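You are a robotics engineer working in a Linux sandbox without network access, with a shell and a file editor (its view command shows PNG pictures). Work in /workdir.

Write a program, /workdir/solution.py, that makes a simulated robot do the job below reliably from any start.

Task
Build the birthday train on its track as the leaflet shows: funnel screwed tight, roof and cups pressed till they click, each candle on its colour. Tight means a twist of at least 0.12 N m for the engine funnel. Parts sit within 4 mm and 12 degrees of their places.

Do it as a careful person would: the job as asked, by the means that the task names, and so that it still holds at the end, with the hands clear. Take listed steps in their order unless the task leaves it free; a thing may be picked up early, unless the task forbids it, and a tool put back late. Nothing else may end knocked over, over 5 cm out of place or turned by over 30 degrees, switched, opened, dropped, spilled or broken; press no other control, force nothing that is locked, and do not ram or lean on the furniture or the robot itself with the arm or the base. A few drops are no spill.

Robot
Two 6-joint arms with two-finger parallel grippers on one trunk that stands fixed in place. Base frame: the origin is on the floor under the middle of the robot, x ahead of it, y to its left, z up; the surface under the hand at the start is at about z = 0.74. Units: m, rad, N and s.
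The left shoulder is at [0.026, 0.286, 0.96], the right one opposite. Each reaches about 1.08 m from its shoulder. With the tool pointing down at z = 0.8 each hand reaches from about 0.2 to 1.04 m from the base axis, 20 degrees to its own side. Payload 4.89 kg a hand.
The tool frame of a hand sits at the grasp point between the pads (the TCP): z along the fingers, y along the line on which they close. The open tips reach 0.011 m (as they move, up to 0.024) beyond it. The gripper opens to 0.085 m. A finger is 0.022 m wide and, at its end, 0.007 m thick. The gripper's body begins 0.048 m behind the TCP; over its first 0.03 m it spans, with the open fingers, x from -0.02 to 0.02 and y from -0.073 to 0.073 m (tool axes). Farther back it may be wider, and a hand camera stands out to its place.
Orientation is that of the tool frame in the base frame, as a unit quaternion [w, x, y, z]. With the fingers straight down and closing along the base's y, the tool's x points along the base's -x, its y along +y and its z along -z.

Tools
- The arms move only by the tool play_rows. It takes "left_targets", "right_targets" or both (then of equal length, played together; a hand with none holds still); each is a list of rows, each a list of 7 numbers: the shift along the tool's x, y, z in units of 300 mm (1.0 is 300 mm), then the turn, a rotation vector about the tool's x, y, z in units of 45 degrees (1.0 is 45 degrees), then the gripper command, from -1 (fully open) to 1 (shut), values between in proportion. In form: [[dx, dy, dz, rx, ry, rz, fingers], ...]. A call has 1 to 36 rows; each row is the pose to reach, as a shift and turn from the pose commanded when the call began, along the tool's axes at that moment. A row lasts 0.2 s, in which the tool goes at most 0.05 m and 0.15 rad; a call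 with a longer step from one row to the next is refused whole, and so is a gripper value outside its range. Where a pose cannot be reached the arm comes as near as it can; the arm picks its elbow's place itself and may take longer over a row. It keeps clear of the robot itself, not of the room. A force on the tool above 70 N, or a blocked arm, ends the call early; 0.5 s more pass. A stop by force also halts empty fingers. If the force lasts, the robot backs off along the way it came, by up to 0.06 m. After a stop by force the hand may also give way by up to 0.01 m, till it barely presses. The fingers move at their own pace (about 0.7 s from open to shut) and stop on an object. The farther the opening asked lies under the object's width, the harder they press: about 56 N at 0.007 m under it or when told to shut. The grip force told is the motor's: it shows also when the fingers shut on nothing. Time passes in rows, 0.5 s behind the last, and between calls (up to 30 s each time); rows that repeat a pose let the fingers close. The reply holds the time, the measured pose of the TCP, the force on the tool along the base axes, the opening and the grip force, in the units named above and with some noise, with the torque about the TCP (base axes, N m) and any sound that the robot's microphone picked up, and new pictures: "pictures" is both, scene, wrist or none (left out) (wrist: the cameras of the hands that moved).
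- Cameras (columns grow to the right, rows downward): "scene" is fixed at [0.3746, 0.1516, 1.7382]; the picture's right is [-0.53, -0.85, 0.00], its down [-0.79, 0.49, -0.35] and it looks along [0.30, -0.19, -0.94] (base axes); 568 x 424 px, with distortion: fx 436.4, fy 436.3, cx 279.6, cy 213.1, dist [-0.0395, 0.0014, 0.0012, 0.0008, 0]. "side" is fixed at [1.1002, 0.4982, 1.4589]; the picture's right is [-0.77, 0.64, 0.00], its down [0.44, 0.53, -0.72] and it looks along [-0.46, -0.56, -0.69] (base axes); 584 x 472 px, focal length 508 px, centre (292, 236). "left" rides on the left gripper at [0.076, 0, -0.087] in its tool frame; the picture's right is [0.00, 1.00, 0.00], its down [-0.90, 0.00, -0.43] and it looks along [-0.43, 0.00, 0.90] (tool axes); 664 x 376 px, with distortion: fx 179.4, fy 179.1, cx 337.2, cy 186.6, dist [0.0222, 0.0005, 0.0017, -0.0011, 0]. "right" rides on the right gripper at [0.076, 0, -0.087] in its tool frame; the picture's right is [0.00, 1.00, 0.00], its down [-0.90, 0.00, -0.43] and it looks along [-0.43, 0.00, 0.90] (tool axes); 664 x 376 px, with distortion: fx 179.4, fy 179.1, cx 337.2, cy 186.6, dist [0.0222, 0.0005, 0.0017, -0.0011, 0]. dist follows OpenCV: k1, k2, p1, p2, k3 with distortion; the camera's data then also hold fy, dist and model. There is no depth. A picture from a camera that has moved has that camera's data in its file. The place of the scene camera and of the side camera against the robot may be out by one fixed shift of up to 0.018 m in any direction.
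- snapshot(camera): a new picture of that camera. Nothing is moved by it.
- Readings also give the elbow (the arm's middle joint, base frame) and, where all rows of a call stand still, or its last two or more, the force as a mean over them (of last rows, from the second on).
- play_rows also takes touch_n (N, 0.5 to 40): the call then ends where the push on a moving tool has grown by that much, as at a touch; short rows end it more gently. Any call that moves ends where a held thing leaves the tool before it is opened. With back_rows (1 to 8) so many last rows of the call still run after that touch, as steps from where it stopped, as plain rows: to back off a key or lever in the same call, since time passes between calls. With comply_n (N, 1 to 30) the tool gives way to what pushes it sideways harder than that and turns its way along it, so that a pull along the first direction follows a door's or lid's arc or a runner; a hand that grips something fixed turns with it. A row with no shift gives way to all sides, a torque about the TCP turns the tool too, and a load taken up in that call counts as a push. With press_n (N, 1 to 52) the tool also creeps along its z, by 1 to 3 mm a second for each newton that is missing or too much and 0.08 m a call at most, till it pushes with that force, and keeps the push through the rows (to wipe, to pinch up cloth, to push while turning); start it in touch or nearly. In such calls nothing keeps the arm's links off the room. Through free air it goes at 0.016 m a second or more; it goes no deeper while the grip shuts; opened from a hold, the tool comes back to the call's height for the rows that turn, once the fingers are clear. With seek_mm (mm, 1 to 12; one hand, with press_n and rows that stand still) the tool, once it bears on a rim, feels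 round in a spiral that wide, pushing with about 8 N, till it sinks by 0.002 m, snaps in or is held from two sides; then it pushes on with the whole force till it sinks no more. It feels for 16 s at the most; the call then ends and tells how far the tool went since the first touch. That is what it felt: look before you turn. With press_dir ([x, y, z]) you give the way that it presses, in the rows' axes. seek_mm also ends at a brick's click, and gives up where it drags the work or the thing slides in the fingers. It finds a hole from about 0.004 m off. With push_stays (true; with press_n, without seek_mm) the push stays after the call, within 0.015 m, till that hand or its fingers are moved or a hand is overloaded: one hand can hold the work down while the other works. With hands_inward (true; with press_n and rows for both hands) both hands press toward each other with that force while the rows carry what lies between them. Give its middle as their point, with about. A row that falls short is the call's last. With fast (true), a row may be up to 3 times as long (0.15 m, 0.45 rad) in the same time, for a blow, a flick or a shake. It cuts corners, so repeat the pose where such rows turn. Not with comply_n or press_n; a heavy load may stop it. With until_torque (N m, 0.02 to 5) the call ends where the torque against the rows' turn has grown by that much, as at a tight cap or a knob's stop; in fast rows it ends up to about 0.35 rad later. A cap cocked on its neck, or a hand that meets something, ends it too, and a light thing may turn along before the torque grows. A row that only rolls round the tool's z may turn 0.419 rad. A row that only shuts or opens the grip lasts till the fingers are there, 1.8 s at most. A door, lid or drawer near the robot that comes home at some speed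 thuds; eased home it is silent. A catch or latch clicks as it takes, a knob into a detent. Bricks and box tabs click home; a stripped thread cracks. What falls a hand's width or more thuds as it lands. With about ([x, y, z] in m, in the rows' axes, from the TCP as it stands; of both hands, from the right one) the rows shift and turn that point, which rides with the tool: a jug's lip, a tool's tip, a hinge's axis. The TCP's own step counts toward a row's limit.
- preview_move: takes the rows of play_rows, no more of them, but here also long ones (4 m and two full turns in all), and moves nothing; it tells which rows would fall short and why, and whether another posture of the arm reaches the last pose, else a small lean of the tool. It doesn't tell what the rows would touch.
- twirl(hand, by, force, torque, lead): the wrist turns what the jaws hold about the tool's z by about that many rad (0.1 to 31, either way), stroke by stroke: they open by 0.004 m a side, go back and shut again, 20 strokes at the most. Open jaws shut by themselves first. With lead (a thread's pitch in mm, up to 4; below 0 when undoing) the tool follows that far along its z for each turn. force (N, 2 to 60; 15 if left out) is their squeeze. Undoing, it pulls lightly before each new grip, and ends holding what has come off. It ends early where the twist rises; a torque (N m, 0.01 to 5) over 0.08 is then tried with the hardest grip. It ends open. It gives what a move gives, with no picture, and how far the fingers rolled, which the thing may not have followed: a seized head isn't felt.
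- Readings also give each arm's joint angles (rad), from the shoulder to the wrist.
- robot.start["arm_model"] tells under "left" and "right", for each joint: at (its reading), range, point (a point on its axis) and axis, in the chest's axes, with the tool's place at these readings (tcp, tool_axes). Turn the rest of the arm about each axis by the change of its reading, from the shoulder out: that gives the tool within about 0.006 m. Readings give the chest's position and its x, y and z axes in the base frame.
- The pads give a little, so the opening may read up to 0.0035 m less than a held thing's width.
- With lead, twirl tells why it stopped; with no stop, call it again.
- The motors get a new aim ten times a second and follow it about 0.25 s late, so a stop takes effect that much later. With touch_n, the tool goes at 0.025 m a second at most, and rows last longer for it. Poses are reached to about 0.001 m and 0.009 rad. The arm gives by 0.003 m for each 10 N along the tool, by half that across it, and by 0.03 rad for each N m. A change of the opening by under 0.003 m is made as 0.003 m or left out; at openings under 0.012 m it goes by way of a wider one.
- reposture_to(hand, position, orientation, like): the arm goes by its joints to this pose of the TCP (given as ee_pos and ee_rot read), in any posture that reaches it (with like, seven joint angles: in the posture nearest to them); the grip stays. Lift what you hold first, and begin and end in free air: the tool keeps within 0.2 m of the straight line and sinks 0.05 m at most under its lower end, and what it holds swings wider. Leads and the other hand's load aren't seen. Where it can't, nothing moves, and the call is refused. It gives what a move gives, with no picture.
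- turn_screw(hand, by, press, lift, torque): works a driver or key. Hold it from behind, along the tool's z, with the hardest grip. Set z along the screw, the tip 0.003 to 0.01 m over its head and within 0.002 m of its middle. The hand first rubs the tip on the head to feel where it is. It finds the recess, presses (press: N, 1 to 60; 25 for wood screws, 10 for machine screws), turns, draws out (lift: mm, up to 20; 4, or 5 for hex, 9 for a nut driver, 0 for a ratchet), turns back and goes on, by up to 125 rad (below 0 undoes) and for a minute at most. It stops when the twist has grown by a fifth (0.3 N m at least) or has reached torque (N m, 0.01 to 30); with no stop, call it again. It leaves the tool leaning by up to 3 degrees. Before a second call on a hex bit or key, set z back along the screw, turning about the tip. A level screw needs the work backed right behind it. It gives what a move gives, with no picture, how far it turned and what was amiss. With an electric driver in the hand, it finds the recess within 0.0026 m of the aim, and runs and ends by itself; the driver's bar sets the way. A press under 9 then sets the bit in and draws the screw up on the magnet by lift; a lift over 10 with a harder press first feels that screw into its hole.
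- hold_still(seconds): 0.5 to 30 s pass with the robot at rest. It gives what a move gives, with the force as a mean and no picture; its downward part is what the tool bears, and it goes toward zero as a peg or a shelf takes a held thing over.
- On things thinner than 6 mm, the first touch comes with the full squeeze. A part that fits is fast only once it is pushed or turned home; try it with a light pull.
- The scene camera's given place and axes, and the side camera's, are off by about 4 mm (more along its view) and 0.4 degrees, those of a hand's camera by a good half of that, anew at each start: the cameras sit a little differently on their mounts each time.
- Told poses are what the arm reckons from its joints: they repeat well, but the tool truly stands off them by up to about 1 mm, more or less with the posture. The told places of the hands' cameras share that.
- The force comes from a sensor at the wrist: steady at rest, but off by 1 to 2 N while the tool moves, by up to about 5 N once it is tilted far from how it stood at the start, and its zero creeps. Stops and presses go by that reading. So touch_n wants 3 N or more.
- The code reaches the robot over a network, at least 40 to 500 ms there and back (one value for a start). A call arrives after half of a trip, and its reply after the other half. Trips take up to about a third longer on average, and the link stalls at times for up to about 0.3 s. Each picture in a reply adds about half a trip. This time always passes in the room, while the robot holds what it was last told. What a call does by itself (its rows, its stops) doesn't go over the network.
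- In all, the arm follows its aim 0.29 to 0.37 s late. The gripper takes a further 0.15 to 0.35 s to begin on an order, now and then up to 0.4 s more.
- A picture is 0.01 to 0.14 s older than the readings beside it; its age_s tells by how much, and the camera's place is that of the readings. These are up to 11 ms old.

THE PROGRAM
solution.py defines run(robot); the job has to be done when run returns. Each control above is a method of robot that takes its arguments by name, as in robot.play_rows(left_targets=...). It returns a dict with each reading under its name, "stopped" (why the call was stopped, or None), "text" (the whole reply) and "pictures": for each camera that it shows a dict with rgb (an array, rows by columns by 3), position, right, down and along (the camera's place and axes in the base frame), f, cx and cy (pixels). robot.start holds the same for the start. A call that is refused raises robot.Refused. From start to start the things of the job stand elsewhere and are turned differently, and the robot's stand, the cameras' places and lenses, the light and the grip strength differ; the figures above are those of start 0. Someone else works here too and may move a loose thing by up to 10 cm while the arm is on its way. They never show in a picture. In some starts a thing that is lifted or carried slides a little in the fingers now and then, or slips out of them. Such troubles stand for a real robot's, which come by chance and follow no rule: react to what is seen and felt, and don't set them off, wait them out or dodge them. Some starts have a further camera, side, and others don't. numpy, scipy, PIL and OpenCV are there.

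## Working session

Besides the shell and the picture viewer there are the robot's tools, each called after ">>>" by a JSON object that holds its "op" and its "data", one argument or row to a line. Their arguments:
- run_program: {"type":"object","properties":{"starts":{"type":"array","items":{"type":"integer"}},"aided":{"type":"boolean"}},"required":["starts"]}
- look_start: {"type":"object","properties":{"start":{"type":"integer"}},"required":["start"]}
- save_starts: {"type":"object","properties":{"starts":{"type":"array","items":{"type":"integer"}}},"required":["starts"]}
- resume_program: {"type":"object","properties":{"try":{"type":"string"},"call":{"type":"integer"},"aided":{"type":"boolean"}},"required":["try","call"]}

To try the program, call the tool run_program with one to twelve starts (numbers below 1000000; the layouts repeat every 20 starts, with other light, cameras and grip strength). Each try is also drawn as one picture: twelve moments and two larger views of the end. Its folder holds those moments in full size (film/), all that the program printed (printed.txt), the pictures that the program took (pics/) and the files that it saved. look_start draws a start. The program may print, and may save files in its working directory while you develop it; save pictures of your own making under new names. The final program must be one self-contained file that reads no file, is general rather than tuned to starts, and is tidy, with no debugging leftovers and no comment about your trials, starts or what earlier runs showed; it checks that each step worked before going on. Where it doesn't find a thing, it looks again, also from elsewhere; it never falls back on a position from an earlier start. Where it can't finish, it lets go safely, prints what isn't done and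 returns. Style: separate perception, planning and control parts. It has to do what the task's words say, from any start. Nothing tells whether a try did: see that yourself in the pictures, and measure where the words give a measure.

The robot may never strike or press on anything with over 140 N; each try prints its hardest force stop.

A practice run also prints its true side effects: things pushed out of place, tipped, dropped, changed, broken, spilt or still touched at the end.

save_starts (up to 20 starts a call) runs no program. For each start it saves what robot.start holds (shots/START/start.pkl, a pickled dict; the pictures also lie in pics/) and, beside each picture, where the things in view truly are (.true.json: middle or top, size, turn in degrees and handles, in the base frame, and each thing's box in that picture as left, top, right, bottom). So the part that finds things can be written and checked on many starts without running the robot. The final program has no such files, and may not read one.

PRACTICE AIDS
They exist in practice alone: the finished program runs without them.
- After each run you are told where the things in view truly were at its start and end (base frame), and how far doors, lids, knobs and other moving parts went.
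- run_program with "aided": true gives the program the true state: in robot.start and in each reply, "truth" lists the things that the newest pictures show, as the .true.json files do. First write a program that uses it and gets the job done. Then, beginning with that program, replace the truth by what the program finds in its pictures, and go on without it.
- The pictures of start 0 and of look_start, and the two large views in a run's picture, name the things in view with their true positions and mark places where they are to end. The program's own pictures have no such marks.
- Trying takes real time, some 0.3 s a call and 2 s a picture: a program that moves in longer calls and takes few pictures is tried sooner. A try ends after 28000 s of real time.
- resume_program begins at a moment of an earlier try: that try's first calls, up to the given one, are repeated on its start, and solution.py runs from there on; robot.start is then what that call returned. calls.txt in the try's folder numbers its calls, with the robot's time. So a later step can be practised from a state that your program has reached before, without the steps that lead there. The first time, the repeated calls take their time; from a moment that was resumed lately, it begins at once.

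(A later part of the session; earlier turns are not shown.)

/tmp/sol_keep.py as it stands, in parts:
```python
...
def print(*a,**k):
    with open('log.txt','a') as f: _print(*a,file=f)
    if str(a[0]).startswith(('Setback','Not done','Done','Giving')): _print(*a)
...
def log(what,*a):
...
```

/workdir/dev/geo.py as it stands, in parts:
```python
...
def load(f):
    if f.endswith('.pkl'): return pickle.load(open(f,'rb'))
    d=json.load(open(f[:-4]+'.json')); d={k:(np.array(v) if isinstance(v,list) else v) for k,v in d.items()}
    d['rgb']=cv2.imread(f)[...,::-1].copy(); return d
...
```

>>> {"op": "run_program", "data": {
  "starts": [5000,5001,5002,5003,5004,5005,5006,5007,5008,5009]
}}

```text
start 5000: the program ran to its end; ended at 940 s after 369 calls; force stops 0; side effects: none; picture: runs/041_start5000/film.png
truly, at the start (base frame, m): train track middle [0.796, -0.083, 0.759], turned -90.0 degrees; engine chassis middle [0.678, 0.132, 0.774], turned -94.0 degrees; engine boiler middle [0.654, 0.27, 0.758], turned 8.0 degrees; engine cab middle [0.954, 0.198, 0.76], turned 92.0 degrees; train wagon middle [0.674, -0.013, 0.754], turned -90.0 degrees; birthday candle middle [0.732, -0.428, 0.78], turned -69.0 degrees; train wagon middle [0.537, 0.047, 0.754], turned 8.0 degrees; birthday candle middle [0.654, -0.458, 0.78], turned -69.0 degrees; train wagon middle [0.614, -0.282, 0.754], turned -38.0 degrees; birthday candle middle [0.772, -0.413, 0.78], turned -69.0 degrees; train wagon middle [0.4, 0.024, 0.754], turned -27.0 degrees; birthday candle middle [0.693, -0.443, 0.78], turned -69.0 degrees; sun figure middle [0.831, 0.306, 0.791], turned -74.0 degrees; number figure middle [0.849, 0.243, 0.791], turned -74.0 degrees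; engine funnel middle [0.503, -0.171, 0.754], turned -68.0 degrees; cab roof middle [0.665, 0.345, 0.747], turned 149.0 degrees
truly, at the end (base frame, m): train track middle [0.796, -0.083, 0.759], turned -90.0 degrees; engine chassis middle [0.78, 0.08, 0.785], turned -89.0 degrees; engine boiler middle [0.78, 0.1, 0.791], turned -88.0 degrees; engine cab middle [0.781, 0.049, 0.793], turned -178.0 degrees; train wagon middle [0.78, -0.022, 0.765], turned -91.0 degrees; birthday candle middle [0.779, -0.022, 0.807], turned -42.0 degrees; train wagon middle [0.779, -0.103, 0.765], turned -90.0 degrees; birthday candle middle [0.778, -0.103, 0.807], turned -44.0 degrees; train wagon middle [0.78, -0.183, 0.765], turned -89.0 degrees; birthday candle middle [0.779, -0.183, 0.807], turned -61.0 degrees; train wagon middle [0.781, -0.262, 0.765], turned -90.0 degrees; birthday candle middle [0.781, -0.262, 0.807], turned -60.0 degrees; sun figure middle [0.834, 0.03, 0.797], turned -90.0 degrees; number figure middle [0.835, -0.155, 0.797], turned -90.0 degrees; engine funnel middle [0.779, 0.102, 0.817], turned -50.0 degrees; cab roof middle [0.781, 0.048, 0.821], turned -178.0 degrees
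Setback: the chassis slipped out of the fingers
Setback: the purple wagon slipped out of the fingers
Done: the train is built

start 5001: the program ran to its end; ended at 806 s after 334 calls; force stops 0; side effects: none; picture: runs/041_start5001/film.png
truly, at the start (base frame, m): train track middle [0.747, -0.059, 0.759], turned -92.0 degrees; engine chassis middle [0.582, 0.35, 0.774], turned 98.0 degrees; engine boiler middle [0.81, 0.443, 0.758], turned -57.0 degrees; engine cab middle [0.647, 0.137, 0.76], turned -67.0 degrees; train wagon middle [0.582, -0.055, 0.754], turned 66.0 degrees; birthday candle middle [0.611, -0.379, 0.78], turned -86.0 degrees; train wagon middle [0.44, 0.125, 0.754], turned -47.0 degrees; birthday candle middle [0.527, -0.385, 0.78], turned -86.0 degrees; train wagon middle [0.637, -0.181, 0.754], turned -95.0 degrees; birthday candle middle [0.653, -0.377, 0.78], turned -86.0 degrees; train wagon middle [0.619, 0.065, 0.754], turned 1.0 degrees; birthday candle middle [0.569, -0.382, 0.78], turned -86.0 degrees; sun figure middle [0.786, 0.342, 0.791], turned -92.0 degrees; number figure middle [0.784, 0.277, 0.791], turned -92.0 degrees; engine funnel middle [0.408, -0.046, 0.754], turned 77.0 degrees; cab roof middle [0.409, 0.283, 0.747], turned 176.0 degrees
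truly, at the end (base frame, m): train track middle [0.747, -0.059, 0.759], turned -92.0 degrees; engine chassis middle [0.736, 0.106, 0.785], turned -91.0 degrees; engine boiler middle [0.736, 0.125, 0.791], turned -90.0 degrees; engine cab middle [0.736, 0.074, 0.793], turned -91.0 degrees; train wagon middle [0.733, 0.003, 0.765], turned -93.0 degrees; birthday candle middle [0.734, 0.003, 0.807], turned -48.0 degrees; train wagon middle [0.73, -0.078, 0.765], turned -91.0 degrees; birthday candle middle [0.729, -0.078, 0.807], turned -59.0 degrees; train wagon middle [0.729, -0.157, 0.765], turned -92.0 degrees; birthday candle middle [0.728, -0.158, 0.807], turned -68.0 degrees; train wagon middle [0.726, -0.238, 0.765], turned -91.0 degrees; birthday candle middle [0.726, -0.238, 0.807], turned -74.0 degrees; sun figure middle [0.789, 0.053, 0.797], turned 88.0 degrees; number figure middle [0.784, -0.131, 0.797], turned -92.0 degrees; engine funnel middle [0.736, 0.127, 0.817], turned 83.0 degrees; cab roof middle [0.735, 0.073, 0.821], turned 179.0 degrees
Done: the train is built

start 5002: the program ran to its end; ended at 887 s after 352 calls; force stops 0; side effects: none; picture: runs/041_start5002/film.png
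truly, at the start (base frame, m): train track middle [0.746, -0.133, 0.759], turned -90.0 degrees; engine chassis middle [0.562, 0.135, 0.774], turned 28.0 degrees; engine boiler middle [0.839, 0.165, 0.758], turned 166.0 degrees; engine cab middle [0.668, 0.231, 0.76], turned -53.0 degrees; train wagon middle [0.454, -0.084, 0.754], turned -88.0 degrees; birthday candle middle [0.714, -0.501, 0.78], turned -91.0 degrees; train wagon middle [0.503, 0.029, 0.754], turned -162.0 degrees; birthday candle middle [0.63, -0.5, 0.78], turned -91.0 degrees; train wagon middle [0.565, -0.41, 0.754], turned -67.0 degrees; birthday candle middle [0.756, -0.502, 0.78], turned -91.0 degrees; train wagon middle [0.558, -0.205, 0.754], turned 79.0 degrees; birthday candle middle [0.672, -0.501, 0.78], turned -91.0 degrees; sun figure middle [0.74, 0.231, 0.791], turned -76.0 degrees; number figure middle [0.755, 0.168, 0.791], turned -76.0 degrees; engine funnel middle [0.672, 0.295, 0.754], turned -165.0 degrees; cab roof middle [0.544, 0.26, 0.747], turned 101.0 degrees
truly, at the end (base frame, m): train track middle [0.746, -0.133, 0.759], turned -90.0 degrees; engine chassis middle [0.73, 0.031, 0.785], turned -90.0 degrees; engine boiler middle [0.729, 0.05, 0.791], turned -90.0 degrees; engine cab middle [0.73, -0.001, 0.793], turned -89.0 degrees; train wagon middle [0.729, -0.071, 0.765], turned -90.0 degrees; birthday candle middle [0.729, -0.072, 0.807], turned -63.0 degrees; train wagon middle [0.729, -0.151, 0.765], turned -90.0 degrees; birthday candle middle [0.728, -0.151, 0.807], turned -49.0 degrees; train wagon middle [0.729, -0.232, 0.765], turned -90.0 degrees; birthday candle middle [0.729, -0.233, 0.807], turned -76.0 degrees; train wagon middle [0.73, -0.312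, 0.765], turned -89.0 degrees; birthday candle middle [0.731, -0.312, 0.807], turned -73.0 degrees; sun figure middle [0.785, -0.02, 0.797], turned -90.0 degrees; number figure middle [0.785, -0.204, 0.797], turned -90.0 degrees; engine funnel middle [0.729, 0.052, 0.817], turned 161.0 degrees; cab roof middle [0.73, -0.002, 0.821], turned 90.0 degrees
Setback: the pink wagon is not where it was
Done: the train is built

start 5003: the program ran to its end; ended at 976 s after 359 calls; force stops 0; side effects: none; picture: runs/041_start5003/film.png
truly, at the start (base frame, m): train track middle [0.772, -0.082, 0.759], turned -91.0 degrees; engine chassis middle [0.664, 0.349, 0.774], turned 133.0 degrees; engine boiler middle [0.634, -0.073, 0.758], turned 5.0 degrees; engine cab middle [0.433, 0.051, 0.76], turned 146.0 degrees; train wagon middle [0.597, 0.091, 0.754], turned 70.0 degrees; birthday candle middle [0.75, -0.393, 0.78], turned -94.0 degrees; train wagon middle [0.531, -0.074, 0.754], turned 70.0 degrees; birthday candle middle [0.667, -0.387, 0.78], turned -94.0 degrees; train wagon middle [0.61, -0.19, 0.754], turned 10.0 degrees; birthday candle middle [0.792, -0.396, 0.78], turned -94.0 degrees; train wagon middle [0.627, 0.217, 0.754], turned 96.0 degrees; birthday candle middle [0.709, -0.39, 0.78], turned -94.0 degrees; sun figure middle [0.903, 0.175, 0.791], turned -60.0 degrees; number figure middle [0.936, 0.118, 0.791], turned -60.0 degrees; engine funnel middle [0.514, 0.112, 0.754], turned 151.0 degrees; cab roof middle [0.759, 0.229, 0.747], turned -131.0 degrees
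truly, at the end (base frame, m): train track middle [0.772, -0.082, 0.759], turned -91.0 degrees; engine chassis middle [0.76, 0.08, 0.785], turned -90.0 degrees; engine boiler middle [0.76, 0.099, 0.791], turned -90.0 degrees; engine cab middle [0.76, 0.048, 0.793], turned 180.0 degrees; train wagon middle [0.758, -0.021, 0.765], turned -93.0 degrees; birthday candle middle [0.757, -0.021, 0.807], turned -78.0 degrees; train wagon middle [0.756, -0.1, 0.765], turned -90.0 degrees; birthday candle middle [0.756, -0.1, 0.807], turned -73.0 degrees; train wagon middle [0.754, -0.18, 0.765], turned -91.0 degrees; birthday candle middle [0.754, -0.18, 0.807], turned -69.0 degrees; train wagon middle [0.753, -0.259, 0.765], turned -93.0 degrees; birthday candle middle [0.753, -0.26, 0.807], turned -93.0 degrees; sun figure middle [0.813, 0.03, 0.797], turned -91.0 degrees; number figure middle [0.81, -0.155, 0.797], turned -91.0 degrees; engine funnel middle [0.76, 0.102, 0.817], turned 137.0 degrees; cab roof middle [0.76, 0.048, 0.821], turned -90.0 degrees
Setback: the yellow wagon slipped out of the fingers
Done: the train is built

start 5004: the program ran to its end; ended at 870 s after 336 calls; force stops 0; side effects: none; picture: runs/041_start5004/film.png
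truly, at the start (base frame, m): train track middle [0.842, 0.02, 0.759], turned -88.0 degrees; engine chassis middle [0.499, 0.122, 0.774], turned 106.0 degrees; engine boiler middle [0.537, 0.33, 0.758], turned 124.0 degrees; engine cab middle [0.58, 0.163, 0.76], turned -73.0 degrees; train wagon middle [0.689, -0.077, 0.754], turned -167.0 degrees; birthday candle middle [0.821, -0.339, 0.78], turned -91.0 degrees; train wagon middle [0.67, 0.162, 0.754], turned -67.0 degrees; birthday candle middle [0.738, -0.338, 0.78], turned -91.0 degrees; train wagon middle [0.498, -0.263, 0.754], turned -9.0 degrees; birthday candle middle [0.863, -0.34, 0.78], turned -91.0 degrees; train wagon middle [0.653, -0.172, 0.754], turned -180.0 degrees; birthday candle middle [0.78, -0.338, 0.78], turned -91.0 degrees; sun figure middle [0.84, 0.421, 0.791], turned -88.0 degrees; number figure middle [0.842, 0.356, 0.791], turned -88.0 degrees; engine funnel middle [0.684, 0.38, 0.754], turned 82.0 degrees; cab roof middle [0.742, 0.461, 0.747], turned -51.0 degrees
truly, at the end (base frame, m): train track middle [0.843, 0.02, 0.759], turned -88.0 degrees; engine chassis middle [0.821, 0.183, 0.785], turned -87.0 degrees; engine boiler middle [0.821, 0.202, 0.791], turned -88.0 degrees; engine cab middle [0.823, 0.151, 0.793], turned -88.0 degrees; train wagon middle [0.824, 0.081, 0.765], turned -89.0 degrees; birthday candle middle [0.825, 0.08, 0.807], turned 167.0 degrees; train wagon middle [0.826, 0.002, 0.765], turned -88.0 degrees; birthday candle middle [0.826, 0.002, 0.807], turned -74.0 degrees; train wagon middle [0.829, -0.079, 0.765], turned -88.0 degrees; birthday candle middle [0.828, -0.079, 0.807], turned -71.0 degrees; train wagon middle [0.832, -0.158, 0.765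], turned -88.0 degrees; birthday candle middle [0.832, -0.159, 0.807], turned -88.0 degrees; sun figure middle [0.877, 0.135, 0.797], turned 92.0 degrees; number figure middle [0.884, -0.05, 0.797], turned -88.0 degrees; engine funnel middle [0.82, 0.205, 0.817], turned 46.0 degrees; cab roof middle [0.823, 0.151, 0.821], turned -88.0 degrees
Done: the train is built

start 5005: the program ran to its end; ended at 822 s after 355 calls; force stops 0; side effects: none; picture: runs/041_start5005/film.png
truly, at the start (base frame, m): train track middle [0.788, -0.082, 0.759], turned -87.0 degrees; engine chassis middle [0.565, 0.091, 0.774], turned -166.0 degrees; engine boiler middle [0.714, 0.229, 0.758], turned 110.0 degrees; engine cab middle [0.673, 0.022, 0.76], turned -7.0 degrees; train wagon middle [0.67, -0.143, 0.754], turned -89.0 degrees; birthday candle middle [0.761, -0.462, 0.78], turned -111.0 degrees; train wagon middle [0.469, -0.172, 0.754], turned -89.0 degrees; birthday candle middle [0.683, -0.433, 0.78], turned -111.0 degrees; train wagon middle [0.666, -0.313, 0.754], turned -83.0 degrees; birthday candle middle [0.801, -0.477, 0.78], turned -111.0 degrees; train wagon middle [0.594, -0.017, 0.754], turned -79.0 degrees; birthday candle middle [0.722, -0.448, 0.78], turned -111.0 degrees; sun figure middle [0.966, 0.271, 0.791], turned -129.0 degrees; number figure middle [0.925, 0.221, 0.791], turned -129.0 degrees; engine funnel middle [0.503, -0.094, 0.754], turned 99.0 degrees; cab roof middle [0.753, 0.352, 0.747], turned -172.0 degrees
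truly, at the end (base frame, m): train track middle [0.788, -0.082, 0.759], turned -87.0 degrees; engine chassis middle [0.763, 0.079, 0.785], turned -87.0 degrees; engine boiler middle [0.762, 0.098, 0.791], turned -87.0 degrees; train wagon middle [0.768, -0.023, 0.765], turned -87.0 degrees; birthday candle middle [0.768, -0.023, 0.807], turned -70.0 degrees; train wagon middle [0.773, -0.103, 0.765], turned -86.0 degrees; birthday candle middle [0.773, -0.103, 0.807], turned -85.0 degrees; train wagon middle [0.777, -0.183, 0.765], turned -87.0 degrees; birthday candle middle [0.777, -0.183, 0.807], turned -84.0 degrees; train wagon middle [0.781, -0.264, 0.765], turned -87.0 degrees; birthday candle middle [0.781, -0.263, 0.807], turned -88.0 degrees; sun figure middle [0.82, 0.033, 0.797], turned 93.0 degrees; number figure middle [0.831, -0.152, 0.797], turned -87.0 degrees; engine funnel middle [0.762, 0.101, 0.817], turned 111.0 degrees; cab roof middle [0.765, 0.047, 0.821], turned -177.0 degrees; candle cup middle [0.781, -0.264, 0.778], turned -109.0 degrees
Done: the train is built

start 5006: the program ran to its end; ended at 1054 s after 370 calls; force stops 0; side effects: none; picture: runs/041_start5006/film.png
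truly, at the start (base frame, m): train track middle [0.896, -0.133, 0.759], turned -90.0 degrees; engine chassis middle [0.652, 0.238, 0.774], turned -137.0 degrees; engine boiler middle [0.888, 0.304, 0.758], turned -25.0 degrees; engine cab middle [0.845, 0.149, 0.76], turned 166.0 degrees; train wagon middle [0.528, -0.107, 0.754], turned 177.0 degrees; birthday candle middle [0.859, -0.434, 0.78], turned -90.0 degrees; train wagon middle [0.75, -0.203, 0.754], turned -58.0 degrees; birthday candle middle [0.775, -0.435, 0.78], turned -90.0 degrees; train wagon middle [0.775, -0.321, 0.754], turned -88.0 degrees; birthday candle middle [0.901, -0.434, 0.78], turned -90.0 degrees; train wagon middle [0.743, 0.006, 0.754], turned -122.0 degrees; birthday candle middle [0.817, -0.435, 0.78], turned -90.0 degrees; sun figure middle [0.933, 0.223, 0.791], turned -92.0 degrees; number figure middle [0.931, 0.158, 0.791], turned -92.0 degrees; engine funnel middle [1.028, 0.22, 0.754], turned -88.0 degrees; cab roof middle [0.614, 0.117, 0.747], turned -110.0 degrees
truly, at the end (base frame, m): train track middle [0.896, -0.133, 0.759], turned -90.0 degrees; engine chassis middle [0.88, 0.029, 0.785], turned -90.0 degrees; engine boiler middle [0.88, 0.048, 0.791], turned -90.0 degrees; engine cab middle [0.88, -0.003, 0.793], turned 0.0 degrees; train wagon middle [0.879, -0.074, 0.765], turned -90.0 degrees; birthday candle middle [0.879, -0.074, 0.807], turned -62.0 degrees; train wagon middle [0.88, -0.154, 0.765], turned -90.0 degrees; birthday candle middle [0.88, -0.154, 0.807], turned -61.0 degrees; train wagon middle [0.879, -0.234, 0.765], turned -89.0 degrees; birthday candle middle [0.879, -0.235, 0.807], turned -79.0 degrees; train wagon middle [0.879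, -0.314, 0.765], turned -90.0 degrees; birthday candle middle [0.879, -0.314, 0.807], turned -74.0 degrees; sun figure middle [0.935, -0.02, 0.797], turned -90.0 degrees; number figure middle [0.935, -0.206, 0.797], turned -90.0 degrees; engine funnel middle [0.88, 0.051, 0.817], turned 141.0 degrees; cab roof middle [0.88, -0.003, 0.821], turned 90.0 degrees
Setback: the purple wagon slipped out of the fingers
Done: the train is built

start 5007: the program ran to its end; ended at 774 s after 334 calls; force stops 0; side effects: none; picture: runs/041_start5007/film.png
truly, at the start (base frame, m): train track middle [0.787, -0.082, 0.759], turned -91.0 degrees; engine chassis middle [0.704, 0.36, 0.774], turned 117.0 degrees; engine boiler middle [0.511, 0.202, 0.758], turned 78.0 degrees; engine cab middle [0.673, 0.248, 0.76], turned -79.0 degrees; train wagon middle [0.472, -0.173, 0.754], turned 64.0 degrees; birthday candle middle [0.735, -0.394, 0.78], turned -67.0 degrees; train wagon middle [0.499, -0.027, 0.754], turned 38.0 degrees; birthday candle middle [0.658, -0.427, 0.78], turned -67.0 degrees; train wagon middle [0.462, -0.284, 0.754], turned 18.0 degrees; birthday candle middle [0.773, -0.377, 0.78], turned -67.0 degrees; train wagon middle [0.639, 0.015, 0.754], turned -149.0 degrees; birthday candle middle [0.696, -0.411, 0.78], turned -67.0 degrees; sun figure middle [0.916, 0.292, 0.791], turned -114.0 degrees; number figure middle [0.89, 0.233, 0.791], turned -114.0 degrees; engine funnel middle [0.796, 0.204, 0.754], turned -90.0 degrees; cab roof middle [0.674, 0.109, 0.747], turned 156.0 degrees
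truly, at the end (base frame, m): train track middle [0.787, -0.082, 0.759], turned -91.0 degrees; engine chassis middle [0.775, 0.081, 0.785], turned -90.0 degrees; engine boiler middle [0.776, 0.1, 0.791], turned -90.0 degrees; engine cab middle [0.775, 0.048, 0.793], turned -90.0 degrees; train wagon middle [0.772, -0.022, 0.765], turned -93.0 degrees; birthday candle middle [0.772, -0.022, 0.807], turned -47.0 degrees; train wagon middle [0.769, -0.102, 0.765], turned -91.0 degrees; birthday candle middle [0.769, -0.102, 0.807], turned -41.0 degrees; train wagon middle [0.769, -0.182, 0.765], turned -90.0 degrees; birthday candle middle [0.769, -0.182, 0.807], turned -42.0 degrees; train wagon middle [0.767, -0.262, 0.765], turned -92.0 degrees; birthday candle middle [0.766, -0.262, 0.807], turned -61.0 degrees; sun figure middle [0.829, 0.029, 0.797], turned 88.0 degrees; number figure middle [0.824, -0.155, 0.797], turned -91.0 degrees; engine funnel middle [0.775, 0.102, 0.817], turned -115.0 degrees; cab roof middle [0.775, 0.048, 0.821], turned 180.0 degrees
Done: the train is built

start 5008: the program ran to its end; ended at 888 s after 329 calls; force stops 0; side effects: none; picture: runs/041_start5008/film.png
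truly, at the start (base frame, m): train track middle [0.846, 0.025, 0.759], turned -90.0 degrees; engine chassis middle [0.531, 0.19, 0.774], turned -6.0 degrees; engine boiler middle [0.777, 0.355, 0.758], turned -6.0 degrees; engine cab middle [0.913, 0.433, 0.76], turned 26.0 degrees; train wagon middle [0.727, -0.11, 0.754], turned -79.0 degrees; birthday candle middle [0.762, -0.259, 0.78], turned -91.0 degrees; train wagon middle [0.684, 0.196, 0.754], turned 76.0 degrees; birthday candle middle [0.678, -0.257, 0.78], turned -91.0 degrees; train wagon middle [0.703, 0.078, 0.754], turned 31.0 degrees; birthday candle middle [0.804, -0.259, 0.78], turned -91.0 degrees; train wagon middle [0.589, -0.121, 0.754], turned 10.0 degrees; birthday candle middle [0.72, -0.258, 0.78], turned -91.0 degrees; sun figure middle [0.954, 0.284, 0.791], turned -71.0 degrees; number figure middle [0.975, 0.222, 0.791], turned -71.0 degrees; engine funnel middle [0.552, 0.089, 0.754], turned 78.0 degrees; cab roof middle [0.729, 0.453, 0.747], turned 172.0 degrees
truly, at the end (base frame, m): train track middle [0.846, 0.025, 0.759], turned -90.0 degrees; engine chassis middle [0.829, 0.189, 0.785], turned -88.0 degrees; engine boiler middle [0.829, 0.208, 0.791], turned -88.0 degrees; engine cab middle [0.831, 0.157, 0.793], turned 2.0 degrees; train wagon middle [0.831, 0.088, 0.765], turned -90.0 degrees; birthday candle middle [0.831, 0.088, 0.807], turned 150.0 degrees; train wagon middle [0.83, 0.008, 0.765], turned -90.0 degrees; birthday candle middle [0.829, 0.007, 0.807], turned -74.0 degrees; train wagon middle [0.831, -0.073, 0.765], turned -89.0 degrees; birthday candle middle [0.83, -0.073, 0.807], turned -73.0 degrees; train wagon middle [0.831, -0.153, 0.765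], turned -89.0 degrees; birthday candle middle [0.831, -0.153, 0.807], turned -70.0 degrees; sun figure middle [0.884, 0.139, 0.797], turned -90.0 degrees; number figure middle [0.885, -0.047, 0.797], turned -89.0 degrees; engine funnel middle [0.829, 0.211, 0.817], turned 84.0 degrees; cab roof middle [0.83, 0.157, 0.821], turned -178.0 degrees
Done: the train is built

start 5009: the program ran to its end; ended at 941 s after 355 calls; force stops 0; side effects: none; picture: runs/041_start5009/film.png
truly, at the start (base frame, m): train track middle [0.796, -0.083, 0.759], turned -90.0 degrees; engine chassis middle [0.632, 0.118, 0.774], turned 3.0 degrees; engine boiler middle [0.717, 0.303, 0.758], turned -26.0 degrees; engine cab middle [0.905, 0.276, 0.76], turned 75.0 degrees; train wagon middle [0.47, -0.16, 0.754], turned -138.0 degrees; birthday candle middle [0.791, -0.414, 0.78], turned -87.0 degrees; train wagon middle [0.614, -0.001, 0.754], turned 124.0 degrees; birthday candle middle [0.707, -0.418, 0.78], turned -87.0 degrees; train wagon middle [0.603, -0.317, 0.754], turned 178.0 degrees; birthday candle middle [0.833, -0.412, 0.78], turned -87.0 degrees; train wagon middle [0.491, -0.038, 0.754], turned 102.0 degrees; birthday candle middle [0.749, -0.416, 0.78], turned -87.0 degrees; sun figure middle [0.821, 0.326, 0.791], turned -74.0 degrees; number figure middle [0.838, 0.263, 0.791], turned -74.0 degrees; engine funnel middle [0.543, 0.22, 0.754], turned -121.0 degrees; cab roof middle [0.722, 0.23, 0.747], turned -66.0 degrees
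truly, at the end (base frame, m): train track middle [0.796, -0.083, 0.759], turned -90.0 degrees; engine chassis middle [0.78, 0.079, 0.785], turned -90.0 degrees; engine boiler middle [0.78, 0.099, 0.791], turned -89.0 degrees; engine cab middle [0.78, 0.048, 0.793], turned 90.0 degrees; train wagon middle [0.779, -0.023, 0.765], turned -91.0 degrees; birthday candle middle [0.779, -0.023, 0.807], turned -60.0 degrees; train wagon middle [0.779, -0.104, 0.765], turned -90.0 degrees; birthday candle middle [0.778, -0.104, 0.807], turned -64.0 degrees; train wagon middle [0.779, -0.184, 0.765], turned -89.0 degrees; birthday candle middle [0.779, -0.184, 0.807], turned -59.0 degrees; train wagon middle [0.78, -0.264, 0.765], turned -89.0 degrees; birthday candle middle [0.78, -0.264, 0.807], turned -75.0 degrees; sun figure middle [0.835, 0.03, 0.797], turned -90.0 degrees; number figure middle [0.835, -0.155, 0.797], turned -90.0 degrees; engine funnel middle [0.78, 0.101, 0.817], turned -152.0 degrees; cab roof middle [0.78, 0.047, 0.821], turned -89.0 degrees
Done: the train is built
```

```bash
cd /workdir && cat > /tmp/w.py <<'EOF'
import re,glob,numpy as np
np.set_printoptions(precision=1,suppress=True,linewidth=200)
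F=[];P=[];names=[]
for f in sorted(glob.glob('runs/0[234]*_start*/log.txt')):
    t=open(f).read()
    fin=re.findall(r'final (?:chassis|\w+ wagon) .*\(([-\d.]+) ([-\d.]+)\)\s*$',t,re.M)[:5]
    pl={}
    for n,x,y in re.findall(r'placed (chassis|\w+ wagon) .*\(([-\d.]+) ([-\d.]+)\)\s*$',t,re.M): pl[n]=(x,y)
    if len(fin)==5 and len(pl)==5 and f.split('/')[1][:3] in('026','027','031','038','039','040'):
        F.append(np.array(fin,float)); P.append(np.array([pl[k] for k in('chassis','pink wagon','teal wagon','yellow wagon','purple wagon')],float)); names.append(f.split('/')[1])
F=np.array(F);P=np.array(P); nom=np.array([62,164,244,324,404])
print(len(F))
for A,n in((P,'placed'),(F,'final')):
    print(n,'x'); print(np.percentile(A[...,0]-nom,[0,5,50,95,100],axis=0)); print('gaps'); print(np.percentile(np.diff(A[...,0],axis=1,prepend=0),[0,5,50,95,100],axis=0)); print('y'); print(np.percentile(A[...,1],[0,50,100],axis=0))
e=np.hypot(F[...,0]-nom,F[...,1])
for k in np.argsort(-e.max(1))[:8]: print(names[k],P[k,:,0]-nom,F[k,:,0]-nom,F[k,:,1])
EOF
python /tmp/w.py; ls shots | head -3; python - <<'EOF'
import json,glob
f=sorted(glob.glob('/workdir/shots/*/pics/*scene.true.json'))[0]
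d=json.load(open(f)); print(f, type(d), (list(d.keys()) if isinstance(d,dict) else len(d)))
print(json.dumps(d)[:1500])
EOF
```

```text
69
placed x
[[-1.2 -2.7 -3.3 -3.1 -2.8]
 [-1.1 -2.3 -2.2 -2.2 -2.2]
 [-0.1 -1.  -0.9 -0.7 -0.6]
 [ 0.4  0.2  0.4  0.3  0.7]
 [ 1.   0.6  0.9  0.6  1.2]]
gaps
[[ 60.8  99.7  78.8  78.4  77.4]
 [ 60.9  99.9  79.1  78.9  79. ]
 [ 61.9 100.9  80.1  80.2  80. ]
 [ 62.4 102.4  81.   81.6  81.2]
 [ 63.  103.4  82.   82.1  82.1]]
y
[[-0.3 -1.1 -0.7 -1.4 -1.3]
 [ 0.3  0.9  0.6  0.5  0.5]
 [ 1.4  1.4  1.1  1.1  1. ]]
final x
[[-1.  -3.2 -3.6 -2.7 -3.2]
 [-0.8 -2.4 -2.1 -1.9 -2.2]
 [ 0.3 -0.8 -0.4  0.  -0.4]
 [ 1.6  0.3  1.4  1.9  1.1]
 [ 2.1  0.7  1.7  2.4  1.5]]
gaps
[[ 61.   99.1  78.9  78.9  76.7]
 [ 61.2  99.8  79.4  79.1  78.3]
 [ 62.3 100.8  80.6  80.4  79.5]
 [ 63.6 101.8  81.6  81.3  81. ]
 [ 64.1 102.7  82.1  81.9  81.8]]
y
[[-1.3 -1.1 -1.6 -4.2 -1.1]
 [ 0.6  0.2 -0.3 -0.6 -0.4]
 [ 1.5  1.1  1.4  1.2  1.3]]
040_start118 [ 0.2 -0.8 -0.9  0.2 -2.4] [ 1.3  0.7  0.3  1.5 -1.8] [-0.8 -1.1 -1.6 -4.2  0.9]
039_start108 [-0.9 -2.7 -3.3 -2.3 -1.3] [-1.  -3.2 -3.6 -2.7 -3.2] [ 1.5  0.6 -0.   0.7  1. ]
027_start77 [ 0.2 -2.1 -1.9 -1.7 -2. ] [-0.8 -3.  -2.3 -1.1 -1.6] [ 1.2 -0.5 -1.  -0.9  0.9]
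039_start114 [-0.1 -2.4 -2.4 -1.2 -1.5] [-1.  -2.6 -2.2 -1.5 -1.2] [ 0.3 -0.9 -1.1 -1.1 -0.8]
026_start62 [-0.8  0.6  0.8 -0.8 -0.2] [ 0.9 -1.5 -2.2 -2.4 -2.6] [ 0.3 -0.6  0.8  1.1  0.3]
031_start83 [ 0.  -1.8 -2.1 -2.3 -2.5] [ 0.5 -2.4 -1.1 -0.7 -2.1] [ 1.  -0.6 -0.8 -1.1 -0.5]
039_start110 [-0.7 -1.  -1.6 -0.1  0.2] [1.6 0.3 0.7 2.4 0.7] [ 1.5  0.7 -0.  -0.6 -1. ]
038_start95 [ 0.1 -1.8 -1.7 -0.1 -0.6] [-0.4 -2.4 -0.9  0.3 -0.4] [ 1.2 -0.4 -0.7 -0.8 -0.3]
0
1
10
/workdir/shots/0/pics/000_scene.true.json <class 'dict'> ['time_s', 'things']
{"time_s": 0.0, "things": [{"name": "train track", "centre": [0.796, -0.083, 0.759], "size": [0.478, 0.108, 0.038], "yaw": -90.0, "tilt": 0, "foot_top_z": [0.74, 0.778], "box": [194, 106, 358, 220]}, {"name": "engine chassis", "centre": [0.678, 0.132, 0.774], "size": [0.138, 0.047, 0.068], "yaw": -94.0, "tilt": 0, "foot_top_z": [0.74, 0.808], "box": [223, 232, 238, 246]}, {"name": "engine boiler", "centre": [0.654, 0.27, 0.758], "size": [0.064, 0.033, 0.037], "yaw": 8.0, "tilt": 0, "foot_top_z": [0.74, 0.777]}, {"name": "engine cab", "centre": [0.954, 0.198, 0.76], "size": [0.034, 0.034, 0.04], "yaw": 92.0, "tilt": 0, "foot_top_z": [0.74, 0.78], "box": [127, 159, 150, 182]}, {"name": "train wagon", "centre": [0.674, -0.013, 0.754], "size": [0.094, 0.047, 0.028], "yaw": -90.0, "tilt": 0, "foot_top_z": [0.74, 0.768], "box": [252, 206, 288, 233]}, {"name": "birthday candle", "centre": [0.732, -0.428, 0.78], "size": [0.012, 0.012, 0.07], "yaw": -69.0, "tilt": 0, "foot_top_z": [0.745, 0.815], "box": [392, 108, 402, 123]}, {"name": "train wagon", "centre": [0.537, 0.048, 0.754], "size": [0.094, 0.047, 0.028], "yaw": 8.0, "tilt": 0, "foot_top_z": [0.74, 0.768], "box": [263, 263, 294, 298]}, {"name": "birthday candle", "centre": [0.654, -0.458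, 0.78], "size": [0.012, 0.012, 0.07], "yaw": -69.0, "tilt": 0, "foot_top_z": [0.745, 0.815], "box": [420, 126, 431, 141]}, {"name": "train wagon", "centre": [0.614, -0.282, 0.754], "size": [0.094, 0.047, 0.028], "yaw": -38.0, "tilt": 0, "foot_t
```

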